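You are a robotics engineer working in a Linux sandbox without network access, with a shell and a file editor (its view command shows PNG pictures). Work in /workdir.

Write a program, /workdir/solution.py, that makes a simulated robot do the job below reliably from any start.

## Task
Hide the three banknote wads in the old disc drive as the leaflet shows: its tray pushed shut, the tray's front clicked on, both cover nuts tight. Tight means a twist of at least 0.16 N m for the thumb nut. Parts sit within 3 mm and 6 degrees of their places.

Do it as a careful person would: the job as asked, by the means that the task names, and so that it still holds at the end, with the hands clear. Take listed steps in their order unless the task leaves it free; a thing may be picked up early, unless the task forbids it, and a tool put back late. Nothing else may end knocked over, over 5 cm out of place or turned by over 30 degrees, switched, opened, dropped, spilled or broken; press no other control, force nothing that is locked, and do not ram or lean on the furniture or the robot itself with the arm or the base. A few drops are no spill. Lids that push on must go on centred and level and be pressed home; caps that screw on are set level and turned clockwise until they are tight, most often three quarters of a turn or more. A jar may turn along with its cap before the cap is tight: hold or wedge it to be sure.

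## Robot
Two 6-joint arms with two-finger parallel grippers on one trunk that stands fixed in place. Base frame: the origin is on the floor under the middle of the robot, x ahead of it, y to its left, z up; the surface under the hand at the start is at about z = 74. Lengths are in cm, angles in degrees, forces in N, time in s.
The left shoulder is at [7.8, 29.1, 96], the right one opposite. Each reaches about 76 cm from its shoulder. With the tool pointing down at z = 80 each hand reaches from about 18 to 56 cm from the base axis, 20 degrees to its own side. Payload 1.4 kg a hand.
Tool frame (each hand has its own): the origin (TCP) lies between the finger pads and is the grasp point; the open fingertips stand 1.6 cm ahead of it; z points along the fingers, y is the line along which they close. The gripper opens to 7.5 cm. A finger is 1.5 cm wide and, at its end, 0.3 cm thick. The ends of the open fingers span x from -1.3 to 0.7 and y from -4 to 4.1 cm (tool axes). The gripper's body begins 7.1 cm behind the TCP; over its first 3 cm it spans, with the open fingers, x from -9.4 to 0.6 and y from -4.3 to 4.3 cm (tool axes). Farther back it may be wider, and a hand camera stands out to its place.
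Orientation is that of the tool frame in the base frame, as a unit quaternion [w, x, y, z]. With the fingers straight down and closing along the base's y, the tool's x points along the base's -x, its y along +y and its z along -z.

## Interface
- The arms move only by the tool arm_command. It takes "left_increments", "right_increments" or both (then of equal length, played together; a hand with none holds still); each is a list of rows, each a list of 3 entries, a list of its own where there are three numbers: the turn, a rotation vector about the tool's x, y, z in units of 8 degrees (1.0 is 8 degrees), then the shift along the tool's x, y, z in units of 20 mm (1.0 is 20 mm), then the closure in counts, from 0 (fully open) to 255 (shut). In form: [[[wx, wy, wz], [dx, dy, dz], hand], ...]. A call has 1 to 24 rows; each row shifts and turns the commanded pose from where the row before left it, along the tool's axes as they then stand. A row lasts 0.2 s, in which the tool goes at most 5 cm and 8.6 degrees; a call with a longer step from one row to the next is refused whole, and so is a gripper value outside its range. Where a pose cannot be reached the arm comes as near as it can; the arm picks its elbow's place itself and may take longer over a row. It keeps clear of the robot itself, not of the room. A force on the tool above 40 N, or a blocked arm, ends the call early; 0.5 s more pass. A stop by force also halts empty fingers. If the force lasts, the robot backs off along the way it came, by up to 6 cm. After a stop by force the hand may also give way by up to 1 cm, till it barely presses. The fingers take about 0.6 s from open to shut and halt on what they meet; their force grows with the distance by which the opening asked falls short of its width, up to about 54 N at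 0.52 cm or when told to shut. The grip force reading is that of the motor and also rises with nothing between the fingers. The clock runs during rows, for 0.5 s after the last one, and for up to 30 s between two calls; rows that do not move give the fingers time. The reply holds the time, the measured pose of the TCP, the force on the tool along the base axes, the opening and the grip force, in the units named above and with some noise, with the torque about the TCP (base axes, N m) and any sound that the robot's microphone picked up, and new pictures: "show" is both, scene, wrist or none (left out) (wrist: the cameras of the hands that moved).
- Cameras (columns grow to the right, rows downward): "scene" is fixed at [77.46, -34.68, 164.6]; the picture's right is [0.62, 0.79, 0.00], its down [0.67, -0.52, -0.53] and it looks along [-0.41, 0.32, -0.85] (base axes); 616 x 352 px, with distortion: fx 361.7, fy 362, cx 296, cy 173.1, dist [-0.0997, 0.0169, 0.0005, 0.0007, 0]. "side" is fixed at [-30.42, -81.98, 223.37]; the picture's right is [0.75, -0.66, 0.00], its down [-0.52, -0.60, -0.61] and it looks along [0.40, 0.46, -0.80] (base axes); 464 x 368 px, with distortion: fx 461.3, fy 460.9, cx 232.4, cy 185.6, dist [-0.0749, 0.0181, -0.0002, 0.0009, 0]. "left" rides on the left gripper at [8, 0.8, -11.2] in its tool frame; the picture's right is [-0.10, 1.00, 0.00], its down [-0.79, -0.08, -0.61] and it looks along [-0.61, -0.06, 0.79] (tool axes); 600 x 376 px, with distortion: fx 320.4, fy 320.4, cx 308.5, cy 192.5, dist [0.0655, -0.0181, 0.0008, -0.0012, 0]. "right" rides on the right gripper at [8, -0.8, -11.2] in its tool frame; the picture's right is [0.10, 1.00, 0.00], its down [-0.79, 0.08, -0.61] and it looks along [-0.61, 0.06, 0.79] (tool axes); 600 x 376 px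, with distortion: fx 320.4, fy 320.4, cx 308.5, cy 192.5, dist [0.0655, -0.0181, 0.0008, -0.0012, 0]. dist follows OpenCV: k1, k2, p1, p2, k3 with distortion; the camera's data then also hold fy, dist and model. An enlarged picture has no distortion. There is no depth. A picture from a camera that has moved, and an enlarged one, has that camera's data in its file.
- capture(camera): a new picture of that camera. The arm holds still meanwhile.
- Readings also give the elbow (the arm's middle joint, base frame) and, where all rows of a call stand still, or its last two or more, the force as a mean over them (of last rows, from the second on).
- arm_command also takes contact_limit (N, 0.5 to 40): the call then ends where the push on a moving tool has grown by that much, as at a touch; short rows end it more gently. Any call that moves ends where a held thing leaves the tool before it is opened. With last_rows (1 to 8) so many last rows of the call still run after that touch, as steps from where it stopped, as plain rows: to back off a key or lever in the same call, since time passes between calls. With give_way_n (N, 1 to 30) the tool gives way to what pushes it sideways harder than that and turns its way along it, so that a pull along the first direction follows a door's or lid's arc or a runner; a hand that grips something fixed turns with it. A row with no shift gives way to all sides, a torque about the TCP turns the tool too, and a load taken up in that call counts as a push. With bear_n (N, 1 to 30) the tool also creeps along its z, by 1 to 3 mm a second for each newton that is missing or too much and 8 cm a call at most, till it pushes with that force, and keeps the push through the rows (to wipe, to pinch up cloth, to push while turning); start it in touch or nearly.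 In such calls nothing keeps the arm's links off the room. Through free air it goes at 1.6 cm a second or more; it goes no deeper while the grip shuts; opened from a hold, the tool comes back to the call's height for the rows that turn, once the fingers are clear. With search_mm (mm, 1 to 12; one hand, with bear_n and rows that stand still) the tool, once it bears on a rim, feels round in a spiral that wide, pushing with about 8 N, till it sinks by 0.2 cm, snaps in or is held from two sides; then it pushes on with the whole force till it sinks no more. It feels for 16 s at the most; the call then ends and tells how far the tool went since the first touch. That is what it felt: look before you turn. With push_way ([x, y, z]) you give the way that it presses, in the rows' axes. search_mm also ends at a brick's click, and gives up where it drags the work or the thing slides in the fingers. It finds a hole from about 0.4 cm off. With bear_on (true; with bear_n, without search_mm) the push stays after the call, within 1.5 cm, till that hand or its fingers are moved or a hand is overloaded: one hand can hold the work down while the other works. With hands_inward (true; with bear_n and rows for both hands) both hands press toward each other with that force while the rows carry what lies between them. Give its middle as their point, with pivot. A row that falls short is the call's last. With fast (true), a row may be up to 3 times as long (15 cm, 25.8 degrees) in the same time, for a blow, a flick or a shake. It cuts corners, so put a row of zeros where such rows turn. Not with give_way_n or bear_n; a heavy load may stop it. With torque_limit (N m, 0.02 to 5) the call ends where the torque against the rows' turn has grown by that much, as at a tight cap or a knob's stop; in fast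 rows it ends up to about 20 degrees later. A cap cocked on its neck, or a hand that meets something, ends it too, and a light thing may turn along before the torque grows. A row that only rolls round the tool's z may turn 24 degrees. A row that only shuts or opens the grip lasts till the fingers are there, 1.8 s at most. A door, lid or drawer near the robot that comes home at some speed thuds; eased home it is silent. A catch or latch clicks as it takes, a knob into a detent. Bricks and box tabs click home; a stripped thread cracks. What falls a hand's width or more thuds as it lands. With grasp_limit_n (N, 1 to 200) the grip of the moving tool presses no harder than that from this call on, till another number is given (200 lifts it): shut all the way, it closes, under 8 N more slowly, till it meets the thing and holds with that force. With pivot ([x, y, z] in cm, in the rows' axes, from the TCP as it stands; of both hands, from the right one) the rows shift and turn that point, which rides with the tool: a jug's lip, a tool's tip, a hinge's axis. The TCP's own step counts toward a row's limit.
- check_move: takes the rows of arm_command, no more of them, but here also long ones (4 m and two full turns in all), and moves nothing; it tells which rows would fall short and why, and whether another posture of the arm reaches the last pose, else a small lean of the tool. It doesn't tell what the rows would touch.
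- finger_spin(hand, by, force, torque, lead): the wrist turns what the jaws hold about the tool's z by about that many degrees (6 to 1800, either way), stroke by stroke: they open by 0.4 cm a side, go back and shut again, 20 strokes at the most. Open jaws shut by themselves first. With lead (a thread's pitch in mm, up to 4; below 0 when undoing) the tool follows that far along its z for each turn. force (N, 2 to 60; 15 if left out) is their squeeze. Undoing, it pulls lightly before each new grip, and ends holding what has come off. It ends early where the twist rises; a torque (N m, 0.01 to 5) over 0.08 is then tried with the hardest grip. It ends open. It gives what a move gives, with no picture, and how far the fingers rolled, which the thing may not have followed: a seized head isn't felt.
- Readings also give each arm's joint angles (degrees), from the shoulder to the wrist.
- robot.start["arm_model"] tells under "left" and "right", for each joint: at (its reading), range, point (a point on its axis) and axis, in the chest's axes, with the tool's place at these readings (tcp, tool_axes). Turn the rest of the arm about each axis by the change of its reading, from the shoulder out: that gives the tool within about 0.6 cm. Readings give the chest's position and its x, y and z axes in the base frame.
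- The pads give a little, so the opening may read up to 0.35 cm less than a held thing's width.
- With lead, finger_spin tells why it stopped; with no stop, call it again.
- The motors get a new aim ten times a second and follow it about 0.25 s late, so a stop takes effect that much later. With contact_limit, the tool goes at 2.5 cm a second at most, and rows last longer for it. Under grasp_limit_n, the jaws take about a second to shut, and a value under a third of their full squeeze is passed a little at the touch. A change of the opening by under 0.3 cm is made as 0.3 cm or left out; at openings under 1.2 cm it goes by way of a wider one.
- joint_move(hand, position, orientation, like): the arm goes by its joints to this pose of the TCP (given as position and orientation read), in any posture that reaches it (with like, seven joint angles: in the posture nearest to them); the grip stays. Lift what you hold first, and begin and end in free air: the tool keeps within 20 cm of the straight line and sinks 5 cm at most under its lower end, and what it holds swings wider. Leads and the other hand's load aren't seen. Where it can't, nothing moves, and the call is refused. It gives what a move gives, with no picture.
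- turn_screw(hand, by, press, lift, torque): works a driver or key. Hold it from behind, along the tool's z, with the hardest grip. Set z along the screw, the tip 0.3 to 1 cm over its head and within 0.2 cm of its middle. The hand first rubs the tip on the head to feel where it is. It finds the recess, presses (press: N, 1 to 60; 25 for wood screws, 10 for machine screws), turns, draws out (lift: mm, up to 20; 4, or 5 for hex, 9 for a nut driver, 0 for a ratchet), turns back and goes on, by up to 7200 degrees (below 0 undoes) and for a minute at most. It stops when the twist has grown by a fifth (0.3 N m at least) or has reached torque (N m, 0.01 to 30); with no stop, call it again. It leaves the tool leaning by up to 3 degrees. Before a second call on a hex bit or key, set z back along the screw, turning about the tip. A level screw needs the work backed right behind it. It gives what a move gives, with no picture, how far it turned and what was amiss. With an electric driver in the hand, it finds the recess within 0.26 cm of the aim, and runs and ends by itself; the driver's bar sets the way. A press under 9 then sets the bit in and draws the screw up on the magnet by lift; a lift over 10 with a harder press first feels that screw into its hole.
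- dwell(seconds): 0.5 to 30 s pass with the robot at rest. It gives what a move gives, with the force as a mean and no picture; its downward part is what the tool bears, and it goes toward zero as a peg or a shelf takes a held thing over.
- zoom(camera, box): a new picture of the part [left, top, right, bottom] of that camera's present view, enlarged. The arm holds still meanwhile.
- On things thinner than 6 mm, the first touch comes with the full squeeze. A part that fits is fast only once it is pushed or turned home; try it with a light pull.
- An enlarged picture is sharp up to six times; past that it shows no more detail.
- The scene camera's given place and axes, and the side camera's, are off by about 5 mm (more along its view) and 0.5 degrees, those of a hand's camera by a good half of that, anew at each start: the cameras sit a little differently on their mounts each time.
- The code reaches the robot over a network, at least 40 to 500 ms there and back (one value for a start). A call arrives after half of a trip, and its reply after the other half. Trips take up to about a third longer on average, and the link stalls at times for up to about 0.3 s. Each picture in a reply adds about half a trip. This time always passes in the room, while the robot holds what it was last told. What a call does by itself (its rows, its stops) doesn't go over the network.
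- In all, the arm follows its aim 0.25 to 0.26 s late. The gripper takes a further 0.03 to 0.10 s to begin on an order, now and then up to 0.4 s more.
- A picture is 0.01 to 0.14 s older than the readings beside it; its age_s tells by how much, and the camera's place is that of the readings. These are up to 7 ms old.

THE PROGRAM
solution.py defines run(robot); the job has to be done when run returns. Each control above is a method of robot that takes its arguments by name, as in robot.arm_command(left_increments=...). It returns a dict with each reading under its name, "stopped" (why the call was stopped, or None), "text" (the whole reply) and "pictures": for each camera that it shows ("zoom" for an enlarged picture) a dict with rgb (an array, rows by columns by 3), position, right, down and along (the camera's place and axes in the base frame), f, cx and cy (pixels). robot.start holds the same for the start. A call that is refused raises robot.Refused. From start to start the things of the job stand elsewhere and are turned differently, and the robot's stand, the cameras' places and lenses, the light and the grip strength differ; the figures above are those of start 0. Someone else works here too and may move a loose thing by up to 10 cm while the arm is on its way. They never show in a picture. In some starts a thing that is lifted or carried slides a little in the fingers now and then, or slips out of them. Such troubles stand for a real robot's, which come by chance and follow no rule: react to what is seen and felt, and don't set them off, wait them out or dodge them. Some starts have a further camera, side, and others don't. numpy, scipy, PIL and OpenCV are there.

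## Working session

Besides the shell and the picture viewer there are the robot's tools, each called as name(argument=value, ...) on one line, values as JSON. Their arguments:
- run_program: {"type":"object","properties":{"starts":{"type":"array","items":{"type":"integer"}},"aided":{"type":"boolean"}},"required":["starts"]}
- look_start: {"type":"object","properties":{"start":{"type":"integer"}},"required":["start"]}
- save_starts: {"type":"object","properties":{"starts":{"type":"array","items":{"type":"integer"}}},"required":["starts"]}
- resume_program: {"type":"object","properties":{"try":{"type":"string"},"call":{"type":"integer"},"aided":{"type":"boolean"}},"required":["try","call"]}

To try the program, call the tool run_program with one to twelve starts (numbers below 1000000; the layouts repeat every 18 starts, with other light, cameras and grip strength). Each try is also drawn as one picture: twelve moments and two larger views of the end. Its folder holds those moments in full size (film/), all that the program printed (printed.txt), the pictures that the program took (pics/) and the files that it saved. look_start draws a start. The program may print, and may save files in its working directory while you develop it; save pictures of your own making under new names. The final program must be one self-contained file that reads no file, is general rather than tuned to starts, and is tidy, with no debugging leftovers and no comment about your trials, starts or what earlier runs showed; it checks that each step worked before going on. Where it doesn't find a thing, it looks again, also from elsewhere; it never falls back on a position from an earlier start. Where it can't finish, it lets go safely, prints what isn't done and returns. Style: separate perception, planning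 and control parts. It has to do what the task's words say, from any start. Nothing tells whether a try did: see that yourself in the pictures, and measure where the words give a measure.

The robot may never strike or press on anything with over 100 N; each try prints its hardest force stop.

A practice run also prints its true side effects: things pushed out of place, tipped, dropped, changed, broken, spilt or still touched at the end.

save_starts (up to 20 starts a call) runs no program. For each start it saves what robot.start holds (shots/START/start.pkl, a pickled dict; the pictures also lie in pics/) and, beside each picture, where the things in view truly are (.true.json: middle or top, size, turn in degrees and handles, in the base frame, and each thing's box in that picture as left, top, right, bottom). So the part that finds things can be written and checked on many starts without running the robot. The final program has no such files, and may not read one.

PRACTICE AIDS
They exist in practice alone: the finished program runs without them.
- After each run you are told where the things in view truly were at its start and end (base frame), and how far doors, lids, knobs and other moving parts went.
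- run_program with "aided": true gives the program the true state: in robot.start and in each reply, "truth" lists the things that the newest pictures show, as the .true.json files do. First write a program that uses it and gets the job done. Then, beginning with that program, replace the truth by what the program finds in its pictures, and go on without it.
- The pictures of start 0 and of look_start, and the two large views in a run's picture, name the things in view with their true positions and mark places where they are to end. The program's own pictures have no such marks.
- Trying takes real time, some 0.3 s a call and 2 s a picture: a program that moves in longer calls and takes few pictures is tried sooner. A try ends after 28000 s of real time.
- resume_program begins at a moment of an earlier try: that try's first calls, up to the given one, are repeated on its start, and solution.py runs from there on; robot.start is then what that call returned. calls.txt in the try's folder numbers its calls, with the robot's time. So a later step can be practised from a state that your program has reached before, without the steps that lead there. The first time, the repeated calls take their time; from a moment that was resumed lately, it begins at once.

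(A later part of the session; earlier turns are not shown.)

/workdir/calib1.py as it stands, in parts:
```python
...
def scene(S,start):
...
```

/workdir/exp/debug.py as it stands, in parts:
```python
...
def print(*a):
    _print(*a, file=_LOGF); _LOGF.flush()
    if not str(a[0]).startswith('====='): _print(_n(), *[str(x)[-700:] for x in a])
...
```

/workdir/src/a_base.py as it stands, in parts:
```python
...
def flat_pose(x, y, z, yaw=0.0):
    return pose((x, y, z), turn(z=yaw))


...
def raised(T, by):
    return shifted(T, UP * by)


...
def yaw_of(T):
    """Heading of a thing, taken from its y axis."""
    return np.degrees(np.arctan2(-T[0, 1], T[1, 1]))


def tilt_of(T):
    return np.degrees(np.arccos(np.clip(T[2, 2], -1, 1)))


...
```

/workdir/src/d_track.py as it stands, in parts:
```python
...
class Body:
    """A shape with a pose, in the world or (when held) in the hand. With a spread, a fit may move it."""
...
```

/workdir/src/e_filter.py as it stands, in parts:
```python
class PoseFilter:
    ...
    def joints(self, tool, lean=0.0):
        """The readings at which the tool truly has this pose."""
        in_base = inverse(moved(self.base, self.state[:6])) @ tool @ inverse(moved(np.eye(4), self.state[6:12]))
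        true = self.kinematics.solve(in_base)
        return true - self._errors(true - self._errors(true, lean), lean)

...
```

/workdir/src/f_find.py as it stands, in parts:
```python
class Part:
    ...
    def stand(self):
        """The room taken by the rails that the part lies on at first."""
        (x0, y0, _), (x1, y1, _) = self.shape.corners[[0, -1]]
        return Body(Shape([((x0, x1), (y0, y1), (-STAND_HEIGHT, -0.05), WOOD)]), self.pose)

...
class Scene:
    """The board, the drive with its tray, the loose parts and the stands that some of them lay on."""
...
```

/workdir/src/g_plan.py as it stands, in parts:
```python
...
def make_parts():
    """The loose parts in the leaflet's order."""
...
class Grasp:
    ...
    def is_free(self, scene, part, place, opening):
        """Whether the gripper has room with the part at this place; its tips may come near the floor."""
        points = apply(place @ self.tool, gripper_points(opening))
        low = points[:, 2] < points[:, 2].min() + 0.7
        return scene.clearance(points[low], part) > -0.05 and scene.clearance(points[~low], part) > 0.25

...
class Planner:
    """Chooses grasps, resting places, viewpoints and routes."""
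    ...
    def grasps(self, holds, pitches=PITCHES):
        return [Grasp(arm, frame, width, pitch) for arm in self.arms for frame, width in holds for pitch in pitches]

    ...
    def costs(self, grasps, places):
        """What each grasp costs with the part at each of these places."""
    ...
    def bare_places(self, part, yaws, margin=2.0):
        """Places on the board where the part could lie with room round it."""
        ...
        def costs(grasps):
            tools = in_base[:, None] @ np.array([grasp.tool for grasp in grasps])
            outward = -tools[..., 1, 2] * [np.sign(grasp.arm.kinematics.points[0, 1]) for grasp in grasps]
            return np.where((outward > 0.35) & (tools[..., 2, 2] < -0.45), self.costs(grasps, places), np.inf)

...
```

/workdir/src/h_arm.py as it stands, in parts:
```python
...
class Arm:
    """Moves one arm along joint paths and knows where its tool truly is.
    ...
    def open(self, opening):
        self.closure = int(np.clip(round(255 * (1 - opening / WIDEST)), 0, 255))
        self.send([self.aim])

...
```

View /workdir/v/a.png

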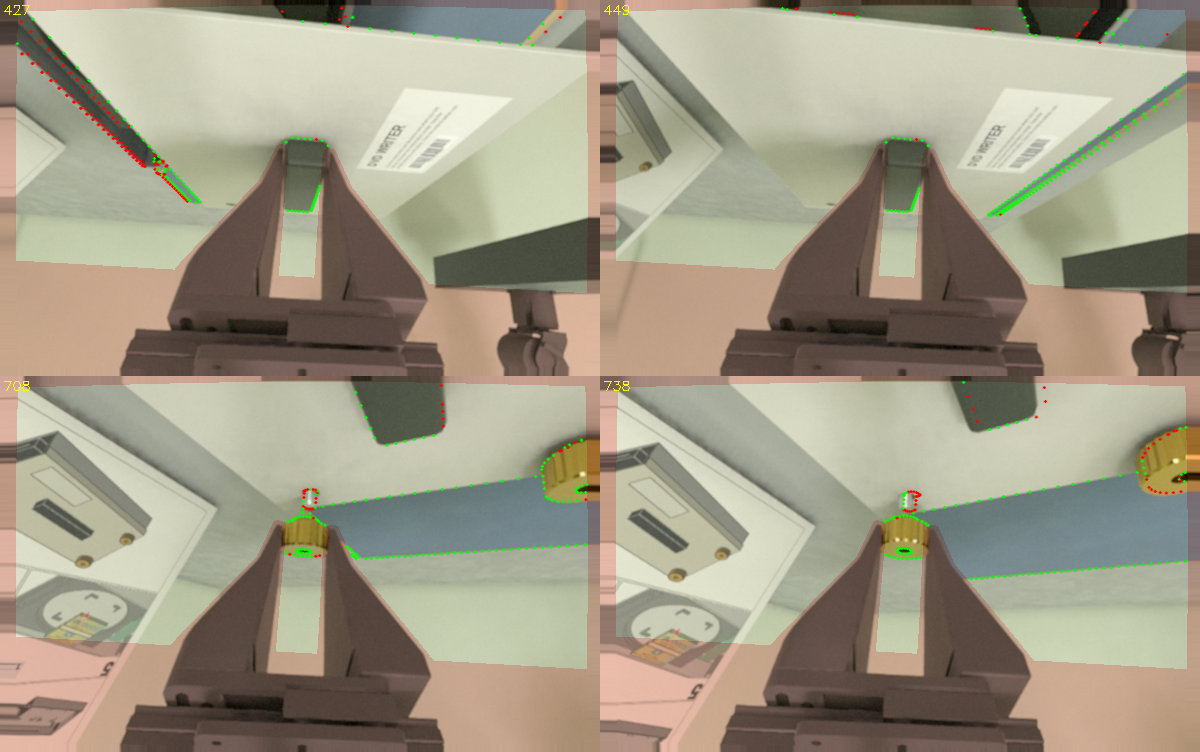

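```bash
cd /workdir && cat > ck.py <<'E'
from dev import *
def load(run,step):
    R=pickle.load(open(f'runs/{run}/rec.pkl','rb'));S=R['check'][step]
    class Rb: pass
    r=Rb();r.start=S['start'];scene=Scene(make_parts());scene.tray_out=S['tray']
    arms=[Arm(r,n,S['world']) for n in ('left','right')]
    for a,s in zip(arms,S['arms']): a.filter.state,a.filter.doubt,a.filter.last=s['f'];vars(a).update(s['v'])
    for p,s in zip(scene.parts,S['parts']): vars(p).update(s)
    scene.stands=[Body(p.stand().shape,T) for p,T in zip(scene.parts[2:4],S['stands'])]
    return R,scene,arms,Planner(arms,scene)
f=lambda T:f'[{T[0,3]:.2f} {T[1,3]:.2f} {T[2,3]:.2f} y{yaw_of(T):.1f} t{tilt_of(T):.1f}]'
E
python3 - <<'E'
from ck import *
for run in ('033_start59','033_start71'):
    R,S,arms,P=load(run,7);c=S.parts[5];print(run,'straight',arms[0].kinematics.straight_elbow,arms[0].kinematics.limits.T)
    G=P.grasps(c.holds,np.arange(-30,51,5))
    for name,place in (('start',c.pose),('goal',c.goal),('stop',flat_pose(-7,23,0,0)),('stop2',flat_pose(-9,21,0,0))):
        cs=P.costs(G,[place])[0]
        print(name,f(place))
        for k in np.argsort(cs)[:5]:
            g=G[k];print('   ',g.arm.name,g.pitch,round(yaw_of(g.tool)),g.frame[1,3],round(cs[k],1),g.arm.filter.joints(place@g.tool).round(),g.arm.filter.joints(raised(place,6)@g.tool).round()[2],g.is_free(S,c,place,g.loose))
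    print([(p[0,3],p[1,3],round(yaw_of(p))) for p in P.bare_places(c,range(0,360,30))])
E
awk '/===== 7/{f=1} /===== 8/{f=0} f' runs/033_start63/log.txt | cut -c1-190 | head -90
```

```text
033_start59 straight 13.762179965358527 [[-148.  -88.    2.  -88.    2. -118.]
 [ 173.  118.  175.   88.  178.  118.]]
start [1.99 25.18 -0.01 y0.1 t0.2]
    left -5 90 0.0 0.1 [ 7. 62. 57. 60. 86. 99.] 51.0 True
    left -10 90 0.0 0.2 [ 6. 62. 59. 58. 81. 97.] 53.0 True
    left 0 90 0.0 0.2 [  9.  62.  55.  62.  91. 101.] 48.0 True
    left -15 90 0.0 0.3 [ 4. 62. 60. 57. 76. 96.] 54.0 True
    left 5 90 0.0 0.4 [ 11.  63.  53.  65.  96. 102.] 44.0 True
goal [0.00 0.12 3.00 y-0.0 t0.0]
    right -20 -90 0.0 0.9 [ 15.  63.  53.  63.  70. 107.] 45.0 True
    right -25 -90 0.0 1.0 [ 13.  63.  56.  60.  65. 106.] 49.0 True
    right -15 -90 0.0 1.0 [ 16.  64.  49.  67.  75. 108.] 39.0 True
    right -30 -90 0.0 1.2 [ 12.  63.  58.  56.  60. 105.] 53.0 True
    right -15 -90 -2.6 1.4 [ 13.  62.  52.  66.  75. 105.] 44.0 True
stop [-7.00 23.00 0.00 y-0.0 t0.0]
    left 0 90 0.0 0.0 [ 14.  43.  92.  44.  91. 105.] 88.0 True
    left 0 -90 0.0 0.0 [ 25.  48.  82.  49.  91. -64.] 77.0 True
    left -5 -90 0.0 0.0 [ 27.  51.  78.  52.  95. -62.] 73.0 True
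    left -5 90 0.0 0.0 [ 12.  43.  94.  42.  86. 103.] 90.0 True
    left 5 -90 0.0 0.0 [ 23.  46.  85.  46.  86. -66.] 80.0 True
stop2 [-9.00 21.00 0.00 y-0.0 t0.0]
    left 0 -90 0.0 0.0 [ 29.  47.  85.  48.  91. -60.] 80.0 True
    left -5 -90 0.0 0.0 [ 30.  49.  81.  51.  95. -58.] 77.0 True
    left 5 -90 0.0 0.0 [ 27.  44.  89.  44.  86. -62.] 84.0 True
    left -5 90 0.0 0.0 [ 15.  40.  99.  39.  86. 107.] 95.0 True
    left -10 -90 0.0 0.1 [ 32.  52.  77.  55.  99. -56.] 73.0 True
[(np.float64(-7.0), np.float64(23.0), 0), (np.float64(-7.0), np.float64(23.0), 180), (np.float64(-5.0), np.float64(21.0), 90), (np.float64(-5.0), np.float64(21.0), -90), (np.float64(-5.0), np.float64(23.0), 0), (np.float64(-5.0), np.float64(23.0), 90), (np.float64(-5.0), np.float64(23.0), 180), (np.float64(-5.0), np.float64(23.0), -90), (np.float64(-5.0), np.float64(25.0), 90), (np.float64(-5.0), np.float64(25.0), -90), (np.float64(-3.0), np.float64(21.0), 90), (np.float64(-3.0), np.float64(21.0), -90), (np.float64(-3.0), np.float64(23.0), 0), (np.float64(-3.0), np.float64(23.0), 90), (np.float64(-3.0), np.float64(23.0), 180), (np.float64(-3.0), np.float64(23.0), -90), (np.float64(-3.0), np.float64(25.0), 90), (np.float64(-3.0), np.float64(25.0), -90), (np.float64(-1.0), np.float64(21.0), 90), (np.float64(-1.0), np.float64(21.0), -90), (np.float64(-1.0), np.float64(23.0), 0), (np.float64(-1.0), np.float64(23.0), 90), (np.float64(-1.0), np.float64(23.0), 180), (np.float64(-1.0), np.float64(23.0), -90), (np.float64(-1.0), np.float64(25.0), 90), (np.float64(-1.0), np.float64(25.0), -90), (np.float64(1.0), np.float64(23.0), 0), (np.float64(1.0), np.float64(23.0), 180)]
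033_start71 straight 13.749313392420007 [[-148.  -88.    2.  -88.    2. -118.]
 [ 173.  118.  175.   88.  178.  118.]]
start [1.93 25.18 -0.01 y0.2 t0.3]
    left -10 90 0.0 0.6 [ 5. 66. 51. 66. 80. 94.] 44.0 True
    left -5 90 0.0 0.7 [ 7. 66. 49. 68. 85. 95.] 41.0 True
    left -15 90 0.0 0.7 [ 3. 66. 52. 64. 75. 92.] 46.0 True
    left -20 90 0.0 0.8 [ 2. 67. 53. 63. 70. 90.] 47.0 True
    left 0 90 0.0 0.9 [ 8. 67. 47. 70. 90. 97.] 38.0 True
goal [0.00 0.12 3.00 y-0.0 t0.0]
    right -10 -90 0.0 0.3 [ 19.  57.  61.  56.  81. 108.] 53.0 True
    right -15 -90 0.0 0.3 [ 17.  55.  65.  52.  76. 107.] 58.0 True
    right -20 -90 0.0 0.5 [ 16.  55.  68.  48.  71. 106.] 62.0 True
    right -5 -90 0.0 0.5 [ 21.  58.  57.  60.  85. 110.] 47.0 True
    right -25 -90 0.0 0.8 [ 14.  55.  71.  45.  66. 105.] 66.0 True
stop [-7.00 23.00 0.00 y-0.0 t0.0]
    left 0 90 0.0 0.0 [ 13.  46.  87.  50.  90. 101.] 82.0 True
    left 0 -90 0.0 0.0 [ 24.  52.  77.  55.  90. -68.] 71.0 True
    left 5 90 0.0 0.0 [ 15.  47.  85.  53.  95. 104.] 80.0 True
    left -5 90 0.0 0.0 [11. 46. 89. 48. 85. 99.] 84.0 True
    left -5 -90 0.0 0.0 [ 26.  54.  73.  58.  95. -67.] 68.0 True
stop2 [-9.00 21.00 0.00 y-0.0 t0.0]
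    left 0 90 0.0 0.0 [ 17.  44.  92.  48.  90. 105.] 87.0 True
    left 0 -90 0.0 0.0 [ 28.  50.  80.  53.  90. -65.] 75.0 True
    left -5 -90 0.0 0.0 [ 29.  52.  76.  57.  95. -63.] 71.0 True
    left -5 90 0.0 0.0 [ 14.  43.  94.  45.  85. 103.] 90.0 True
    left 5 -90 0.0 0.0 [ 26.  47.  84.  50.  86. -67.] 79.0 True
[(np.float64(-7.0), np.float64(23.0), 0), (np.float64(-7.0), np.float64(23.0), 180), (np.float64(-5.0), np.float64(21.0), 90), (np.float64(-5.0), np.float64(21.0), -90), (np.float64(-5.0), np.float64(23.0), 0), (np.float64(-5.0), np.float64(23.0), 90), (np.float64(-5.0), np.float64(23.0), 180), (np.float64(-5.0), np.float64(23.0), -90), (np.float64(-5.0), np.float64(25.0), 90), (np.float64(-5.0), np.float64(25.0), -90), (np.float64(-3.0), np.float64(21.0), 90), (np.float64(-3.0), np.float64(21.0), -90), (np.float64(-3.0), np.float64(23.0), 0), (np.float64(-3.0), np.float64(23.0), 90), (np.float64(-3.0), np.float64(23.0), 180), (np.float64(-3.0), np.float64(23.0), -90), (np.float64(-3.0), np.float64(25.0), 90), (np.float64(-3.0), np.float64(25.0), -90), (np.float64(-1.0), np.float64(21.0), 90), (np.float64(-1.0), np.float64(21.0), -90), (np.float64(-1.0), np.float64(23.0), 0), (np.float64(-1.0), np.float64(23.0), 90), (np.float64(-1.0), np.float64(23.0), 180), (np.float64(-1.0), np.float64(23.0), -90), (np.float64(-1.0), np.float64(25.0), 90), (np.float64(-1.0), np.float64(25.0), -90), (np.float64(1.0), np.float64(23.0), 0), (np.float64(1.0), np.float64(23.0), 180)]
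===== 7 cover on call 385 cpu 103
 385  seat cover
 385    fetch cover
 385      transfer cover -> (<left p25 h-90 w1.82> [0.00 0.12 3.00 y-0.0 t0.0] True) (0) 
 385      pick cover <left p25 h-90 w1.82>
 388        look left 0.64 [-0.01  0.03  0.05  0.02 -0.15 -0.4 ] card:0.20/8 wad:0.41/33 front:0.64/30 cover:0.92/102[1.98 25.21 -0.00 y0.1 t0.2]
 390        look left 0.65 [ 0.03  0.1   0.03  0.08 -0.13  0.05] card:0.19/1 wad:0.70/10 cover:0.94/90[1.97 25.17 -0.01 y-0.0 t0.1]
 394        settle [1.97 25.63 5.05 y-90.0 t155.1] 0.15 -> None (3) [-0.02  0.01  0.02  0.03 -0.97 -0.01]
 396        look left 0.75 [-0.    0.01  0.03 -0.03 -0.01  0.02] cover:0.89/108[1.98 25.16 -0.01 y-0.0 t0.1]
 399        settle [1.99 25.62 3.25 y-90.0 t155.1] 0.09 2.00 -> None (3) [-0.07  0.05 -0.11 -0.02 -0.36  0.17]
 400        shut 50 -> None (1) (1.94, 54.9)
 402        look left 0.50 [ 0.03  0.   -0.01  0.01 -0.09 -0.03] card:0.44/2 wad:0.71/6 cover*:0.90/66[1.75 25.22 2.00 y-0.3 t1.0]
 402      pick  -> True (17) 
 402    fetch  -> [0.00 0.12 3.00 y-0.0 t0.0] (17) 
 402    insert cover [0.00 0.12 3.00 y-0.0 t0.0] 0.17
 402      line_up cover [0.00 0.12 3.00 y-0.0 t0.0] [[-6.   0.   3.2] [ 0.   0.   3. ] [ 0.   0.   1.5]]
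 404        look left 0.49 [ 0.01  0.05 -0.03  0.24 -0.08 -0.13] front:0.78/15 cover*:0.87/56[-6.32 0.60 6.31 y-0.4 t1.5]
 407        settle [-5.99 0.59 9.53 y-90.0 t155.0] 0.15 12.63 3 -> None (3) [ 0.   -0.22  0.19 -0.32 -0.24 -0.05]
 408        look left 0.47 [ 0.01  0.01 -0.01  0.1  -0.06 -0.06] front:0.80/13 cover*:0.87/59[-5.82 0.31 6.00 y0.1 t0.3]
 412        settle [0.01 0.59 9.32 y-90.0 t155.0] 0.15 12.63 3 -> None (4) [-0.13  0.15  0.02 -0.48 -0.83  0.3 ]
 413        look left 0.68 [ 0.06  0.13 -0.13  0.33 -0.07  0.12] cover*:0.90/65[0.11 0.18 6.03 y-0.3 t1.2] nut:0.70/12 nut:0.77/16
 416        settle [0.01 0.59 7.83 y-90.0 t155.0] 0.15 12.63 3 -> None (3) [-0.09  0.12 -0.31 -0.55 -0.81  0.34]
 417        look left 0.66 [-0.01  0.01  0.03  0.01  0.05  0.07] cover*:0.90/67[0.07 0.06 4.79 y-0.3 t1.0] nut:0.69/18 nut:0.73/16
Starting over: the hand does not get where it should be
 429  regroup 
 431    look left 0.65 [ 0.04  0.08 -0.12  0.22 -0.06 -0.1 ] cover*:0.90/64[1.20 -0.52 7.91 y0.0 t0.9] nut:0.79/11 nut:0.74/16
===== 7 cover on call 431 cpu 106
 431  seat cover
 431    fetch cover
 431    fetch  -> [0.00 0.12 3.00 y-0.0 t0.0] (0) 
 431    insert cover [0.00 0.12 3.00 y-0.0 t0.0] 0.17
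 431      line_up cover [0.00 0.12 3.00 y-0.0 t0.0] [[-6.   0.   3.2] [ 0.   0.   3. ] [ 0.   0.   1.5]]
 433        look left 0.55 [ 0.05  0.08 -0.02  0.16 -0.06  0.09] front:0.75/9 cover*:0.89/63[-5.94 0.14 7.03 y-0.4 t0.5]
 436        settle [-5.99 0.59 9.53 y-90.0 t155.0] 0.15 12.63 3 -> None (3) [-0.14  0.05 -0.23  0.43  0.71  0.11]
 437        look left 0.48 [ 0.01 -0.03  0.03 -0.06 -0.04 -0.03] front:0.74/11 cover*:0.89/63[-5.83 -0.01 6.50 y-0.1 t0.9]
 439        settle [0.01 0.59 9.33 y-90.0 t155.0] 0.15 12.63 3 -> None (2) [-0.04 -0.01 -0.08 -0.12 -0.03 -0.01]
 440        look left 0.67 [-0.07  0.06 -0.05  0.17  0.18  0.08] cover*:0.89/66[0.03 0.06 6.43 y0.0 t0.2] nut:0.77/11 nut:0.74/16
 443        settle [0.01 0.59 7.83 y-90.0 t155.0] 0.15 12.63 3 -> None (3) [ 0.08  0.08  0.08 -0.33 -0.63  0.15]
 444        look left 0.66 [ 0.04  0.01  0.02 -0.01 -0.07  0.06] cover*:0.90/67[0.05 0.00 4.48 y-0.0 t0.6] nut:0.70/19 nut:0.70/16
 454        settle [0.01 0.59 7.83 y-89.9 t155.0] 0.06 12.63 -> None (10) [-0.14  0.23 -0.17 -0.23 -0.61  0.15]
 455        look left 0.66 [-0.02  0.02 -0.01  0.05  0.03  0.01] cover*:0.90/67[0.12 -0.04 4.67 y-0.2 t0.7] nut:0.69/19 nut:0.73/16
Starting over: the hand does not get where it should be
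 467  regroup 
 469    look left 0.65 [ 0.09  0.07 -0.08  0.18 -0.16  0.  ] cover*:0.89/64[0.89 -0.55 8.17 y0.0 t0.8] nut:0.74/9 nut:0.71/14
===== 7 cover on call 469 cpu 108
 469  seat cover
 469    fetch cover
 469    fetch  -> [0.00 0.12 3.00 y-0.0 t0.0] (0) 
 469    insert cover [0.00 0.12 3.00 y-0.0 t0.0] 0.17
 469      line_up cover [0.00 0.12 3.00 y-0.0 t0.0] [[-6.   0.   3.2] [ 0.   0.   3. ] [ 0.   0.   1.5]]
 471        look left 0.53 [ 0.04  0.03  0.01  0.04 -0.05  0.05] front:0.76/11 cover*:0.87/63[-6.16 0.06 7.13 y-0.4 t0.4]
 474        settle [-5.99 0.59 9.53 y-89.9 t155.0] 0.15 12.63 3 -> None (3) [-0.21 -0.11 -0.14  0.12  0.69 -0.11]
 475        look left 0.45 [-0.06 -0.06  0.   -0.05  0.04 -0.11] front:0.68/11 cover*:0.87/62[-5.86 0.10 6.38 y0.0 t0.7]
 476        settle [0.01 0.59 9.33 y-89.9 t155.0] 0.15 12.63 3 -> None (1) [-0.11  0.09 -0.25 -0.01 -0.09 -0.07]
 477        look left 0.68 [-0.05  0.01 -0.01  0.05  0.09 -0.01] cover*:0.89/65[0.12 -0.01 6.37 y-0.0 t0.2] nut:0.76/11 nut:0.77/16
 480        settle [0.01 0.59 7.83 y-89.9 t155.0] 0.15 12.63 3 -> None (3) [ 0.09  0.08 -0.2  -0.26 -0.43  0.17]
 481        look left 0.66 [-0.01 -0.    0.03 -0.02  0.03  0.05] cover*:0.91/67[-0.03 -0.09 4.64 y-0.2 t0.2] nut:0.67/19 nut:0.74/16
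 491        settle [0.01 0.59 7.83 y-89.9 t155.0] 0.06 12.63 -> None (10) [-0.07  0.31 -0.12 -0.45 -0.89  0.26]
 492        look left 0.66 [ 0.01  0.02 -0.01  0.05 -0.02  0.02] cover*:0.91/67[0.01 -0.01 4.60 y-0.3 t1.3] nut:0.69/19 nut:0.72/16
 502        settle [0.01 0.59 7.83 y-89.8 t155.0] 0.06 12.63 -> None (10) [-0.16  0.15 -0.23 -0.6  -1.05  0.13]
 503        look left 0.66 [-0.    0.01 -0.02  0.05 -0.01 -0.01] cover*:0.91/67[0.03 0.03 4.77 y-0.2 t1.3] nut:0.70/18 nut:0.73/16
Starting over: the hand does not get where it should be
 515  regroup 
 517    look left 0.67 [ 0.08  0.03 -0.04  0.09 -0.16 -0.02] cover*:0.90/64[1.16 -0.57 7.87 y0.0 t1.0] nut:0.79/12 nut:0.79/16
===== 7 cover on call 517 cpu 111
 517  seat cover
 517    fetch cover
 517      place_aside cover -> [-5.00 25.00 0.00 y90.0 t0.0] (0) 
 517      set_down cover [-5.00 25.00 0.00 y90.0 t0.0]
 520        look left 0.57 [-0.06 -0.13 -0.03 -0.19  0.1  -0.23] card:0.34/20 cover*:0.91/79[-5.46 24.77 2.11 y90.0 t0.8]
 522        settle [-5.45 25.01 4.13 y0.1 t155.3] 0.15 12.63 3 -> None (2) [-0.02  0.1  -0.09  0.36  0.49  0.12]
 536        lower [-5.45 25.01 3.18 y0.1 t155.3] 0 0.50 -> 0.09 (14) [ 0.03  0.21 -0.09  0.35  0.14  0.43]
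 536        release cover
 540        look left 0.68 [ 0.09  0.06  0.04  0.15 -0.13  0.08] card:0.51/24 cover:0.91/98[-4.86 24.95 -0.01 y89.7 t0.2]
 540      transfer cover -> (<left p35 h-90 w1.82> [0.00 0.12 3.00 y-0.0 t0.0] True) (0) 
 540      pick cover <left p35 h-90 w1.82>
 543        look left 0.68 [-0.03 -0.01 -0.04 -0.03  0.08  0.01] card:0.51/23 cover:0.94/92[-4.93 24.98 -0.01 y89.8 t0.2]
 545        look left 0.69 [-0.02 -0.11 -0.   -0.1   0.04 -0.19] card:0.48/7 cover:0.94/107[-4.94 25.01 -0.02 y89.8 t0.2]
 548        settle [-5.58 25.00 5.00 y-0.2 t144.9] 0.15 -> None (2) [-0.03  0.08 -0.15  0.17  0.22  0.06]
 550        look left 0.74 [ 0.01 -0.03  0.03 -0.08 -0.02 -0.06] card:0.33/1 cover:0.93/106[-4.95 24.99 -0.02 y89.8 t0.2]
 552        settle [-5.59 24.99 3.20 y-0.2 t144.9] 0.09 2.00 -> None (2) [ 0.02  0.04 -0.12  0.06  0.11  0.06]
 553        shut 50 -> None (1) (1.9, 55.3)
 555        look left 0.57 [ 0.03  0.02  0.03  0.01 -0.08  0.06] card:0.41/6 cover*:0.88/75[-5.68 25.08 1.97 y89.8 t1.3]
 555      pick  -> True (15) 
 555    fetch  -> [0.00 0.12 3.00 y-0.0 t0.0] (38) 
 555    insert cover [0.00 0.12 3.00 y-0.0 t0.0] 0.17
 555      line_up cover [0.00 0.12 3.00 y-0.0 t0.0] [[-6.   0.   3.2] [ 0.   0.   3. ] [ 0.   0.   1.5]]
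 557        look left 0.42 [ 0.05  0.03  0.01  0.03 -0.08  0.1 ] front:0.75/9 cover*:0.89/63[-5.95 0.66 6.56 y0.0 t1.5]
 560        settle [-6.01 0.77 9.52 y-90.1 t144.8] 0.15 12.63 3 -> None (3) [-0.08 -0.11  0.12 -0.5  -0.07 -0.1 ]
 561        look left FAILED 0.38 [0. 0. 0. 0. 0. 0.] cover*:0.85/65[-5.91 0.25 6.05 y0.1 t0.5]
```

```bash
cd /workdir && ls && wc -l src/*
```

```text
P.json
an1.py
an10.py
an2.py
an3.py
an4.py
an5.py
an6.py
an7.py
an8.py
an9.py
an_drift.py
build.sh
calib1.py
calib2.py
calib3.py
calib4.py
cams.pkl
ck.py
dev.py
ed.py
exp
fake.py
fric.npy
lib0.py
mk.sh
mont.py
objs.pkl
old
orth.py
path.py
pics
plot.py
pmodel.py
runs
shots
show.py
sim1.py
sim2.py
solution.py
src
start0
startviews.pkl
t_body.py
t_body2.py
t_cover.py
t_cover2.py
t_dbg.py
t_dbg2.py
t_drops.py
t_edge.py
t_evid.py
t_find.py
t_front.py
t_gain.py
t_hold.py
t_mount.py
t_nut.py
t_park.py
t_plan.py
t_refind.py
t_reg.py
t_still.py
v
vw.py
   124 src/a_base.py
    99 src/b_shape.py
   163 src/c_models.py
   362 src/d_track.py
    64 src/e_filter.py
   399 src/f_find.py
   255 src/g_plan.py
   224 src/h_arm.py
   491 src/i_job.py
  2181 total
```

```bash
cd /workdir && cat src/h_arm.py
```

```text
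# ======================================================================================================================
# Control
# ======================================================================================================================

class Mishap(Exception):
    """Something went otherwise than planned; the step is taken up again from what is then seen."""


class Arm:
    """Moves one arm along joint paths and knows where its tool truly is.

    Each joint's aim leads by the joint's friction, and by a bias that is learnt in free air and takes up a load.
    """

    PLAY = np.array([0.36, 0.85, 0.6, 0.37, 0.42, 0.38])
    ONSET = np.array([0.18, 0.05, 0.19, 0.22, 0.13, 0.15])
    EFFORT = np.array([0.24, 0.1, 0.24, 0.09, 0.07, 0.03])
    WEIGHTS = np.array([1, 1, 0.6, 0.14, 0.14, 0.2])
    STIFFNESS = np.radians([80, 80, 80, 40, 10, 10])

    def __init__(self, robot, name, world):
        start = robot.start
        chest = pose(start["chest position"], np.transpose(start["chest axes"]))
        self.robot, self.name = robot, name
        self.kinematics = Kinematics(start["arm_model"][name], chest)
        self.filter = PoseFilter(self.kinematics, inverse(world))
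        self.snapped, self.barred = False, []
        self._read(start)
        self.aim, self.bias, self.closure = self.joints, np.zeros(6), 0

    def _read(self, reply):
        w, *vector = reply[self.name + "_orientation"]
        self.read_pose = pose(reply[self.name + "_position"], Rotation.from_quat([*vector, w]).as_matrix())
        self.joints = self.kinematics.solve(self.read_pose)
        self.opening, self.reply = reply[self.name + "_opening"], reply
        self.snapped |= "snap" in str(reply.get("heard"))

    @property
    def lean(self):
        return np.clip((self.aim - self.bias - self.joints) / self.PLAY, -1, 1)

    @property
    def tool(self):
        return self.filter.tool(self.joints, self.lean)

    def jacobian(self, point=(0, 0, 0)):
        """The motion of a point of the tool, along the world's axes, for one degree of each joint."""
        return adjoint(pose(R=self.tool[:3, :3]) @ pose(-np.array(point))) @ self.kinematics.jacobian(self.joints)

    def send(self, aims, pace=1.0, **options):
        """Commands these joint aims one after the other."""
        if np.min(aims, axis=0)[2] < min(self.kinematics.straight_elbow + 7, self.aim[2] - 1):
            raise self.impasse("the pose is out of reach")
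        poses = [self.kinematics.forward(self.aim)]
        for aim in np.clip(aims, *(self.kinematics.limits + (0.7, -0.7)).T):
            twist = twist_between(poses[-1], self.kinematics.forward(aim))
            count = int(max(np.linalg.norm(twist[:3]) / 3.5, np.linalg.norm(twist[3:]) / 7) / pace) + 1
            poses += list(self.kinematics.forward(np.linspace(self.aim, aim, count + 1)[1:]))
            self.aim = aim
        twists = [twist_between(a, b) for a, b in zip(poses, poses[1:])]
        rows = [[list(twist[3:] / 8), list(twist[:3] / 2), self.closure] for twist in twists]
        for first in range(0, len(rows), 24):
            self._read(self.robot.arm_command(**{self.name + "_increments": rows[first:first + 24]}, **options))
            if self.reply["stopped"] or "out of reach" in self.reply["text"]:
                self.aim, self.bias = self.joints, np.zeros(6)
                raise Mishap(self.reply["stopped"]) if self.reply["stopped"] else self.impasse("the arm fell short")

    def impasse(self, reason):
        """A mishap that makes later plans keep away from the present posture."""
        self.barred.append(self.joints)
        return Mishap(reason)

    def lead(self, step):
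        """How far ahead of a joint its aim must lie for it to make this step."""
        return self.bias + self.PLAY * np.tanh(step / self.ONSET)

    def _adapt(self, wanted):
        self.bias = np.clip(self.bias + 0.25 * np.clip(wanted - self.joints, -1, 1), -2, 2)

    def follow(self, tools, pace=1.0, free=True, **options):
        """Goes through these tool poses; free tells that nothing is touched at their end."""
        postures = self.filter.joints(np.array(tools))
        aims, drift = [], 0.0
        for step, posture in zip(np.diff(np.vstack([self.joints, postures]), axis=0), postures):
            drift = 0.5 * drift + step
            aims.append(posture + self.lead(drift))
        self.send(aims, pace, **options)
        if free:
            self._adapt(postures[-1])

    def glide(self, target, pace=1.0):
        self.follow(line(self.tool, target, 1.5 * pace), pace)

    def nudge(self, offset, wrench=np.zeros(6)):
        """A small move along the world's axes with a force (N) and a torque (N m). Returns the posture meant."""
        J = self.jacobian()
        weighted = J * self.WEIGHTS[:, None]
        effort = self.EFFORT * np.exp(-np.linalg.norm(offset * self.WEIGHTS) / 0.4)
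        step = np.linalg.solve(weighted.T @ weighted + np.diag(effort ** 2 + 1e-6), weighted.T @ (offset * self.WEIGHTS))
        torques = self.jacobian(PAD_MIDDLE).T @ np.r_[np.degrees(wrench[:3]) / 100, wrench[3:]]
        wanted = self.joints + step
        self.send([wanted + self.lead(step) + torques / self.STIFFNESS])
        return wanted

    @staticmethod
    def aside(offset, radius):
        """How far an offset moves the rim of a thing with this radius sideways."""
        return np.hypot(np.hypot(*offset[:2]), radius * np.radians(offset[5]))

    def settle(self, target, within=0.06, radius=3.0, tries=10):
        """Brings the tool to a nearby pose, as closely as it can in so many tries."""
        if np.linalg.norm(offset_between(self.tool, target)[:2]) > 2:
            self.glide(target, 0.5)
        bias = self.bias
        for count in range(11):
            offset = offset_between(self.tool, target)
            upright = abs(offset[2]) + radius * np.radians(np.hypot(*offset[3:5]))
            if self.aside(offset, radius) < within and upright < 2.2 * within:
                return
            if count >= tries and np.linalg.norm(offset[:3]) < 0.45:
                return
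            if np.linalg.norm(offset[:2]) > 2.5:
                break
            offset[2] = max(offset[2], 0.7 * offset[2] - 0.15)
            self._adapt(self.nudge(offset))
        self.bias = bias
        self.relax()
        raise self.impasse("the hand does not get where it should be")

    def lower(self, target, radius, within=0.08):
        """Sinks toward target in short steps, each only while over it, till it is there or blocked.

        Returns the height that is left.
        """
        stalls, side_push = 0, np.zeros(6)
        for count in range(24):
            offset = offset_between(self.tool, target)
            if offset[2] > -0.03 or stalls >= 5:
                break
            over = self.aside(offset, radius) < within * 1.04 ** count
            if stalls:
                side_push[:2] = np.clip(0.7 * side_push[:2] + 6 * offset[:2], -3, 3)
            offset[2] = max(offset[2] - 0.05, -0.3 if over or stalls else -0.02)
            height = self.tool[2, 3]
            self.nudge(offset, side_push * (stalls > 0))
            if self.tool[2, 3] < height - 0.08:
                stalls = 0
            elif offset[2] < -0.05:
                stalls += 1
        return self.tool[2, 3] - target[2, 3]

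    def push(self, target, way, most, stride=0.5):
        """Pushes toward target along a way, harder while nothing yields, up to most newtons or a snap.

        Returns the distance that is left.
        """
        force, way, snapped = 0.0, np.array(way, float), self.snapped
        for _ in range(80):
            offset = offset_between(self.tool, target)
            left = offset[:3] @ way
            if left < 0.03 or force > most or self.snapped != snapped:
                break
            step = min(left, stride)
            offset[:3] -= way * (left - step)
            self.nudge(offset, np.r_[way * force, 0, 0, 0])
            gone = left - offset_between(self.tool, target)[:3] @ way
            force = max(0.0, force + (1.0 + 0.12 * force) * np.clip(1 - gone / step, -1, 1))
        return left

    def bear(self, target, sink, press, torque=0.0):
        """Steps toward target in all but height, sinking a little, pressing down and twisting clockwise."""
        offset = offset_between(self.tool, target)
        offset[2] = -sink
        self.nudge(offset, np.array([0, 0, -press, 0, 0, -torque]))

    def is_tied(self):
        """Whether what the hand holds stays down under a light pull."""
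        start = self.tool
        for pull in (0, 1.5, 2.5, 3):
            self.bear(start, -0.13, -pull)
            if self.tool[2, 3] > start[2, 3] + 0.35:
                return False
        return True

    def turn_against(self, tools, torque):
        """Goes through these tool poses till the twist against them has grown by torque. Returns whether it did."""
        try:
            self.follow(tools, free=False, torque_limit=torque)
        except Mishap:
            return True
        return self.twist_about(apply(self.tool, PAD_MIDDLE)) > torque + 0.1

    def wring(self, point, enough):
        """Twists clockwise about the vertical through point, harder and harder. Returns the twist that is withstood."""
        start, angle, twists = self.tool, 0.0, [0.0, 0.0]
        for torque in np.minimum(np.arange(0.25, 0.8, 0.03), 0.55):
            self.bear(flat_pose(*point, angle - 1) @ pose(-point) @ start, 0.02, 2, torque)
            angle = offset_between(start, self.tool)[5]
            twists.append(self.twist_about(point))
            if np.mean(twists[-3:]) > enough or angle < -45:
                break
        return np.mean(twists[-3:])

    def twist_about(self, point):
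        """The torque on the tool about the vertical through this point."""
        force, torque = (np.array(self.reply[self.name + kind]) for kind in ("_contact_force", "_wrist_torque"))
        return torque[2] + np.cross(self.tool[:3, 3] - point, self.filter.base[:3, :3] @ force)[2] / 100

    def relax(self):
        self.send([self.joints + self.bias])

    def open(self, opening):
        self.closure = int(np.clip(round(255 * (1 - opening / WIDEST)), 0, 255))
        self.send([self.aim])

    def shut(self, squeeze):
        self.closure = 255
        self.send([self.aim], grasp_limit_n=squeeze)

    def picture(self):
        """A picture from the hand's camera, with fresh readings. The joints' leads are eased so that none slips later."""
        self.send([self.aim - 0.5 * self.lean * self.PLAY], show="wrist")
        return self.reply["pictures"][self.name]
```

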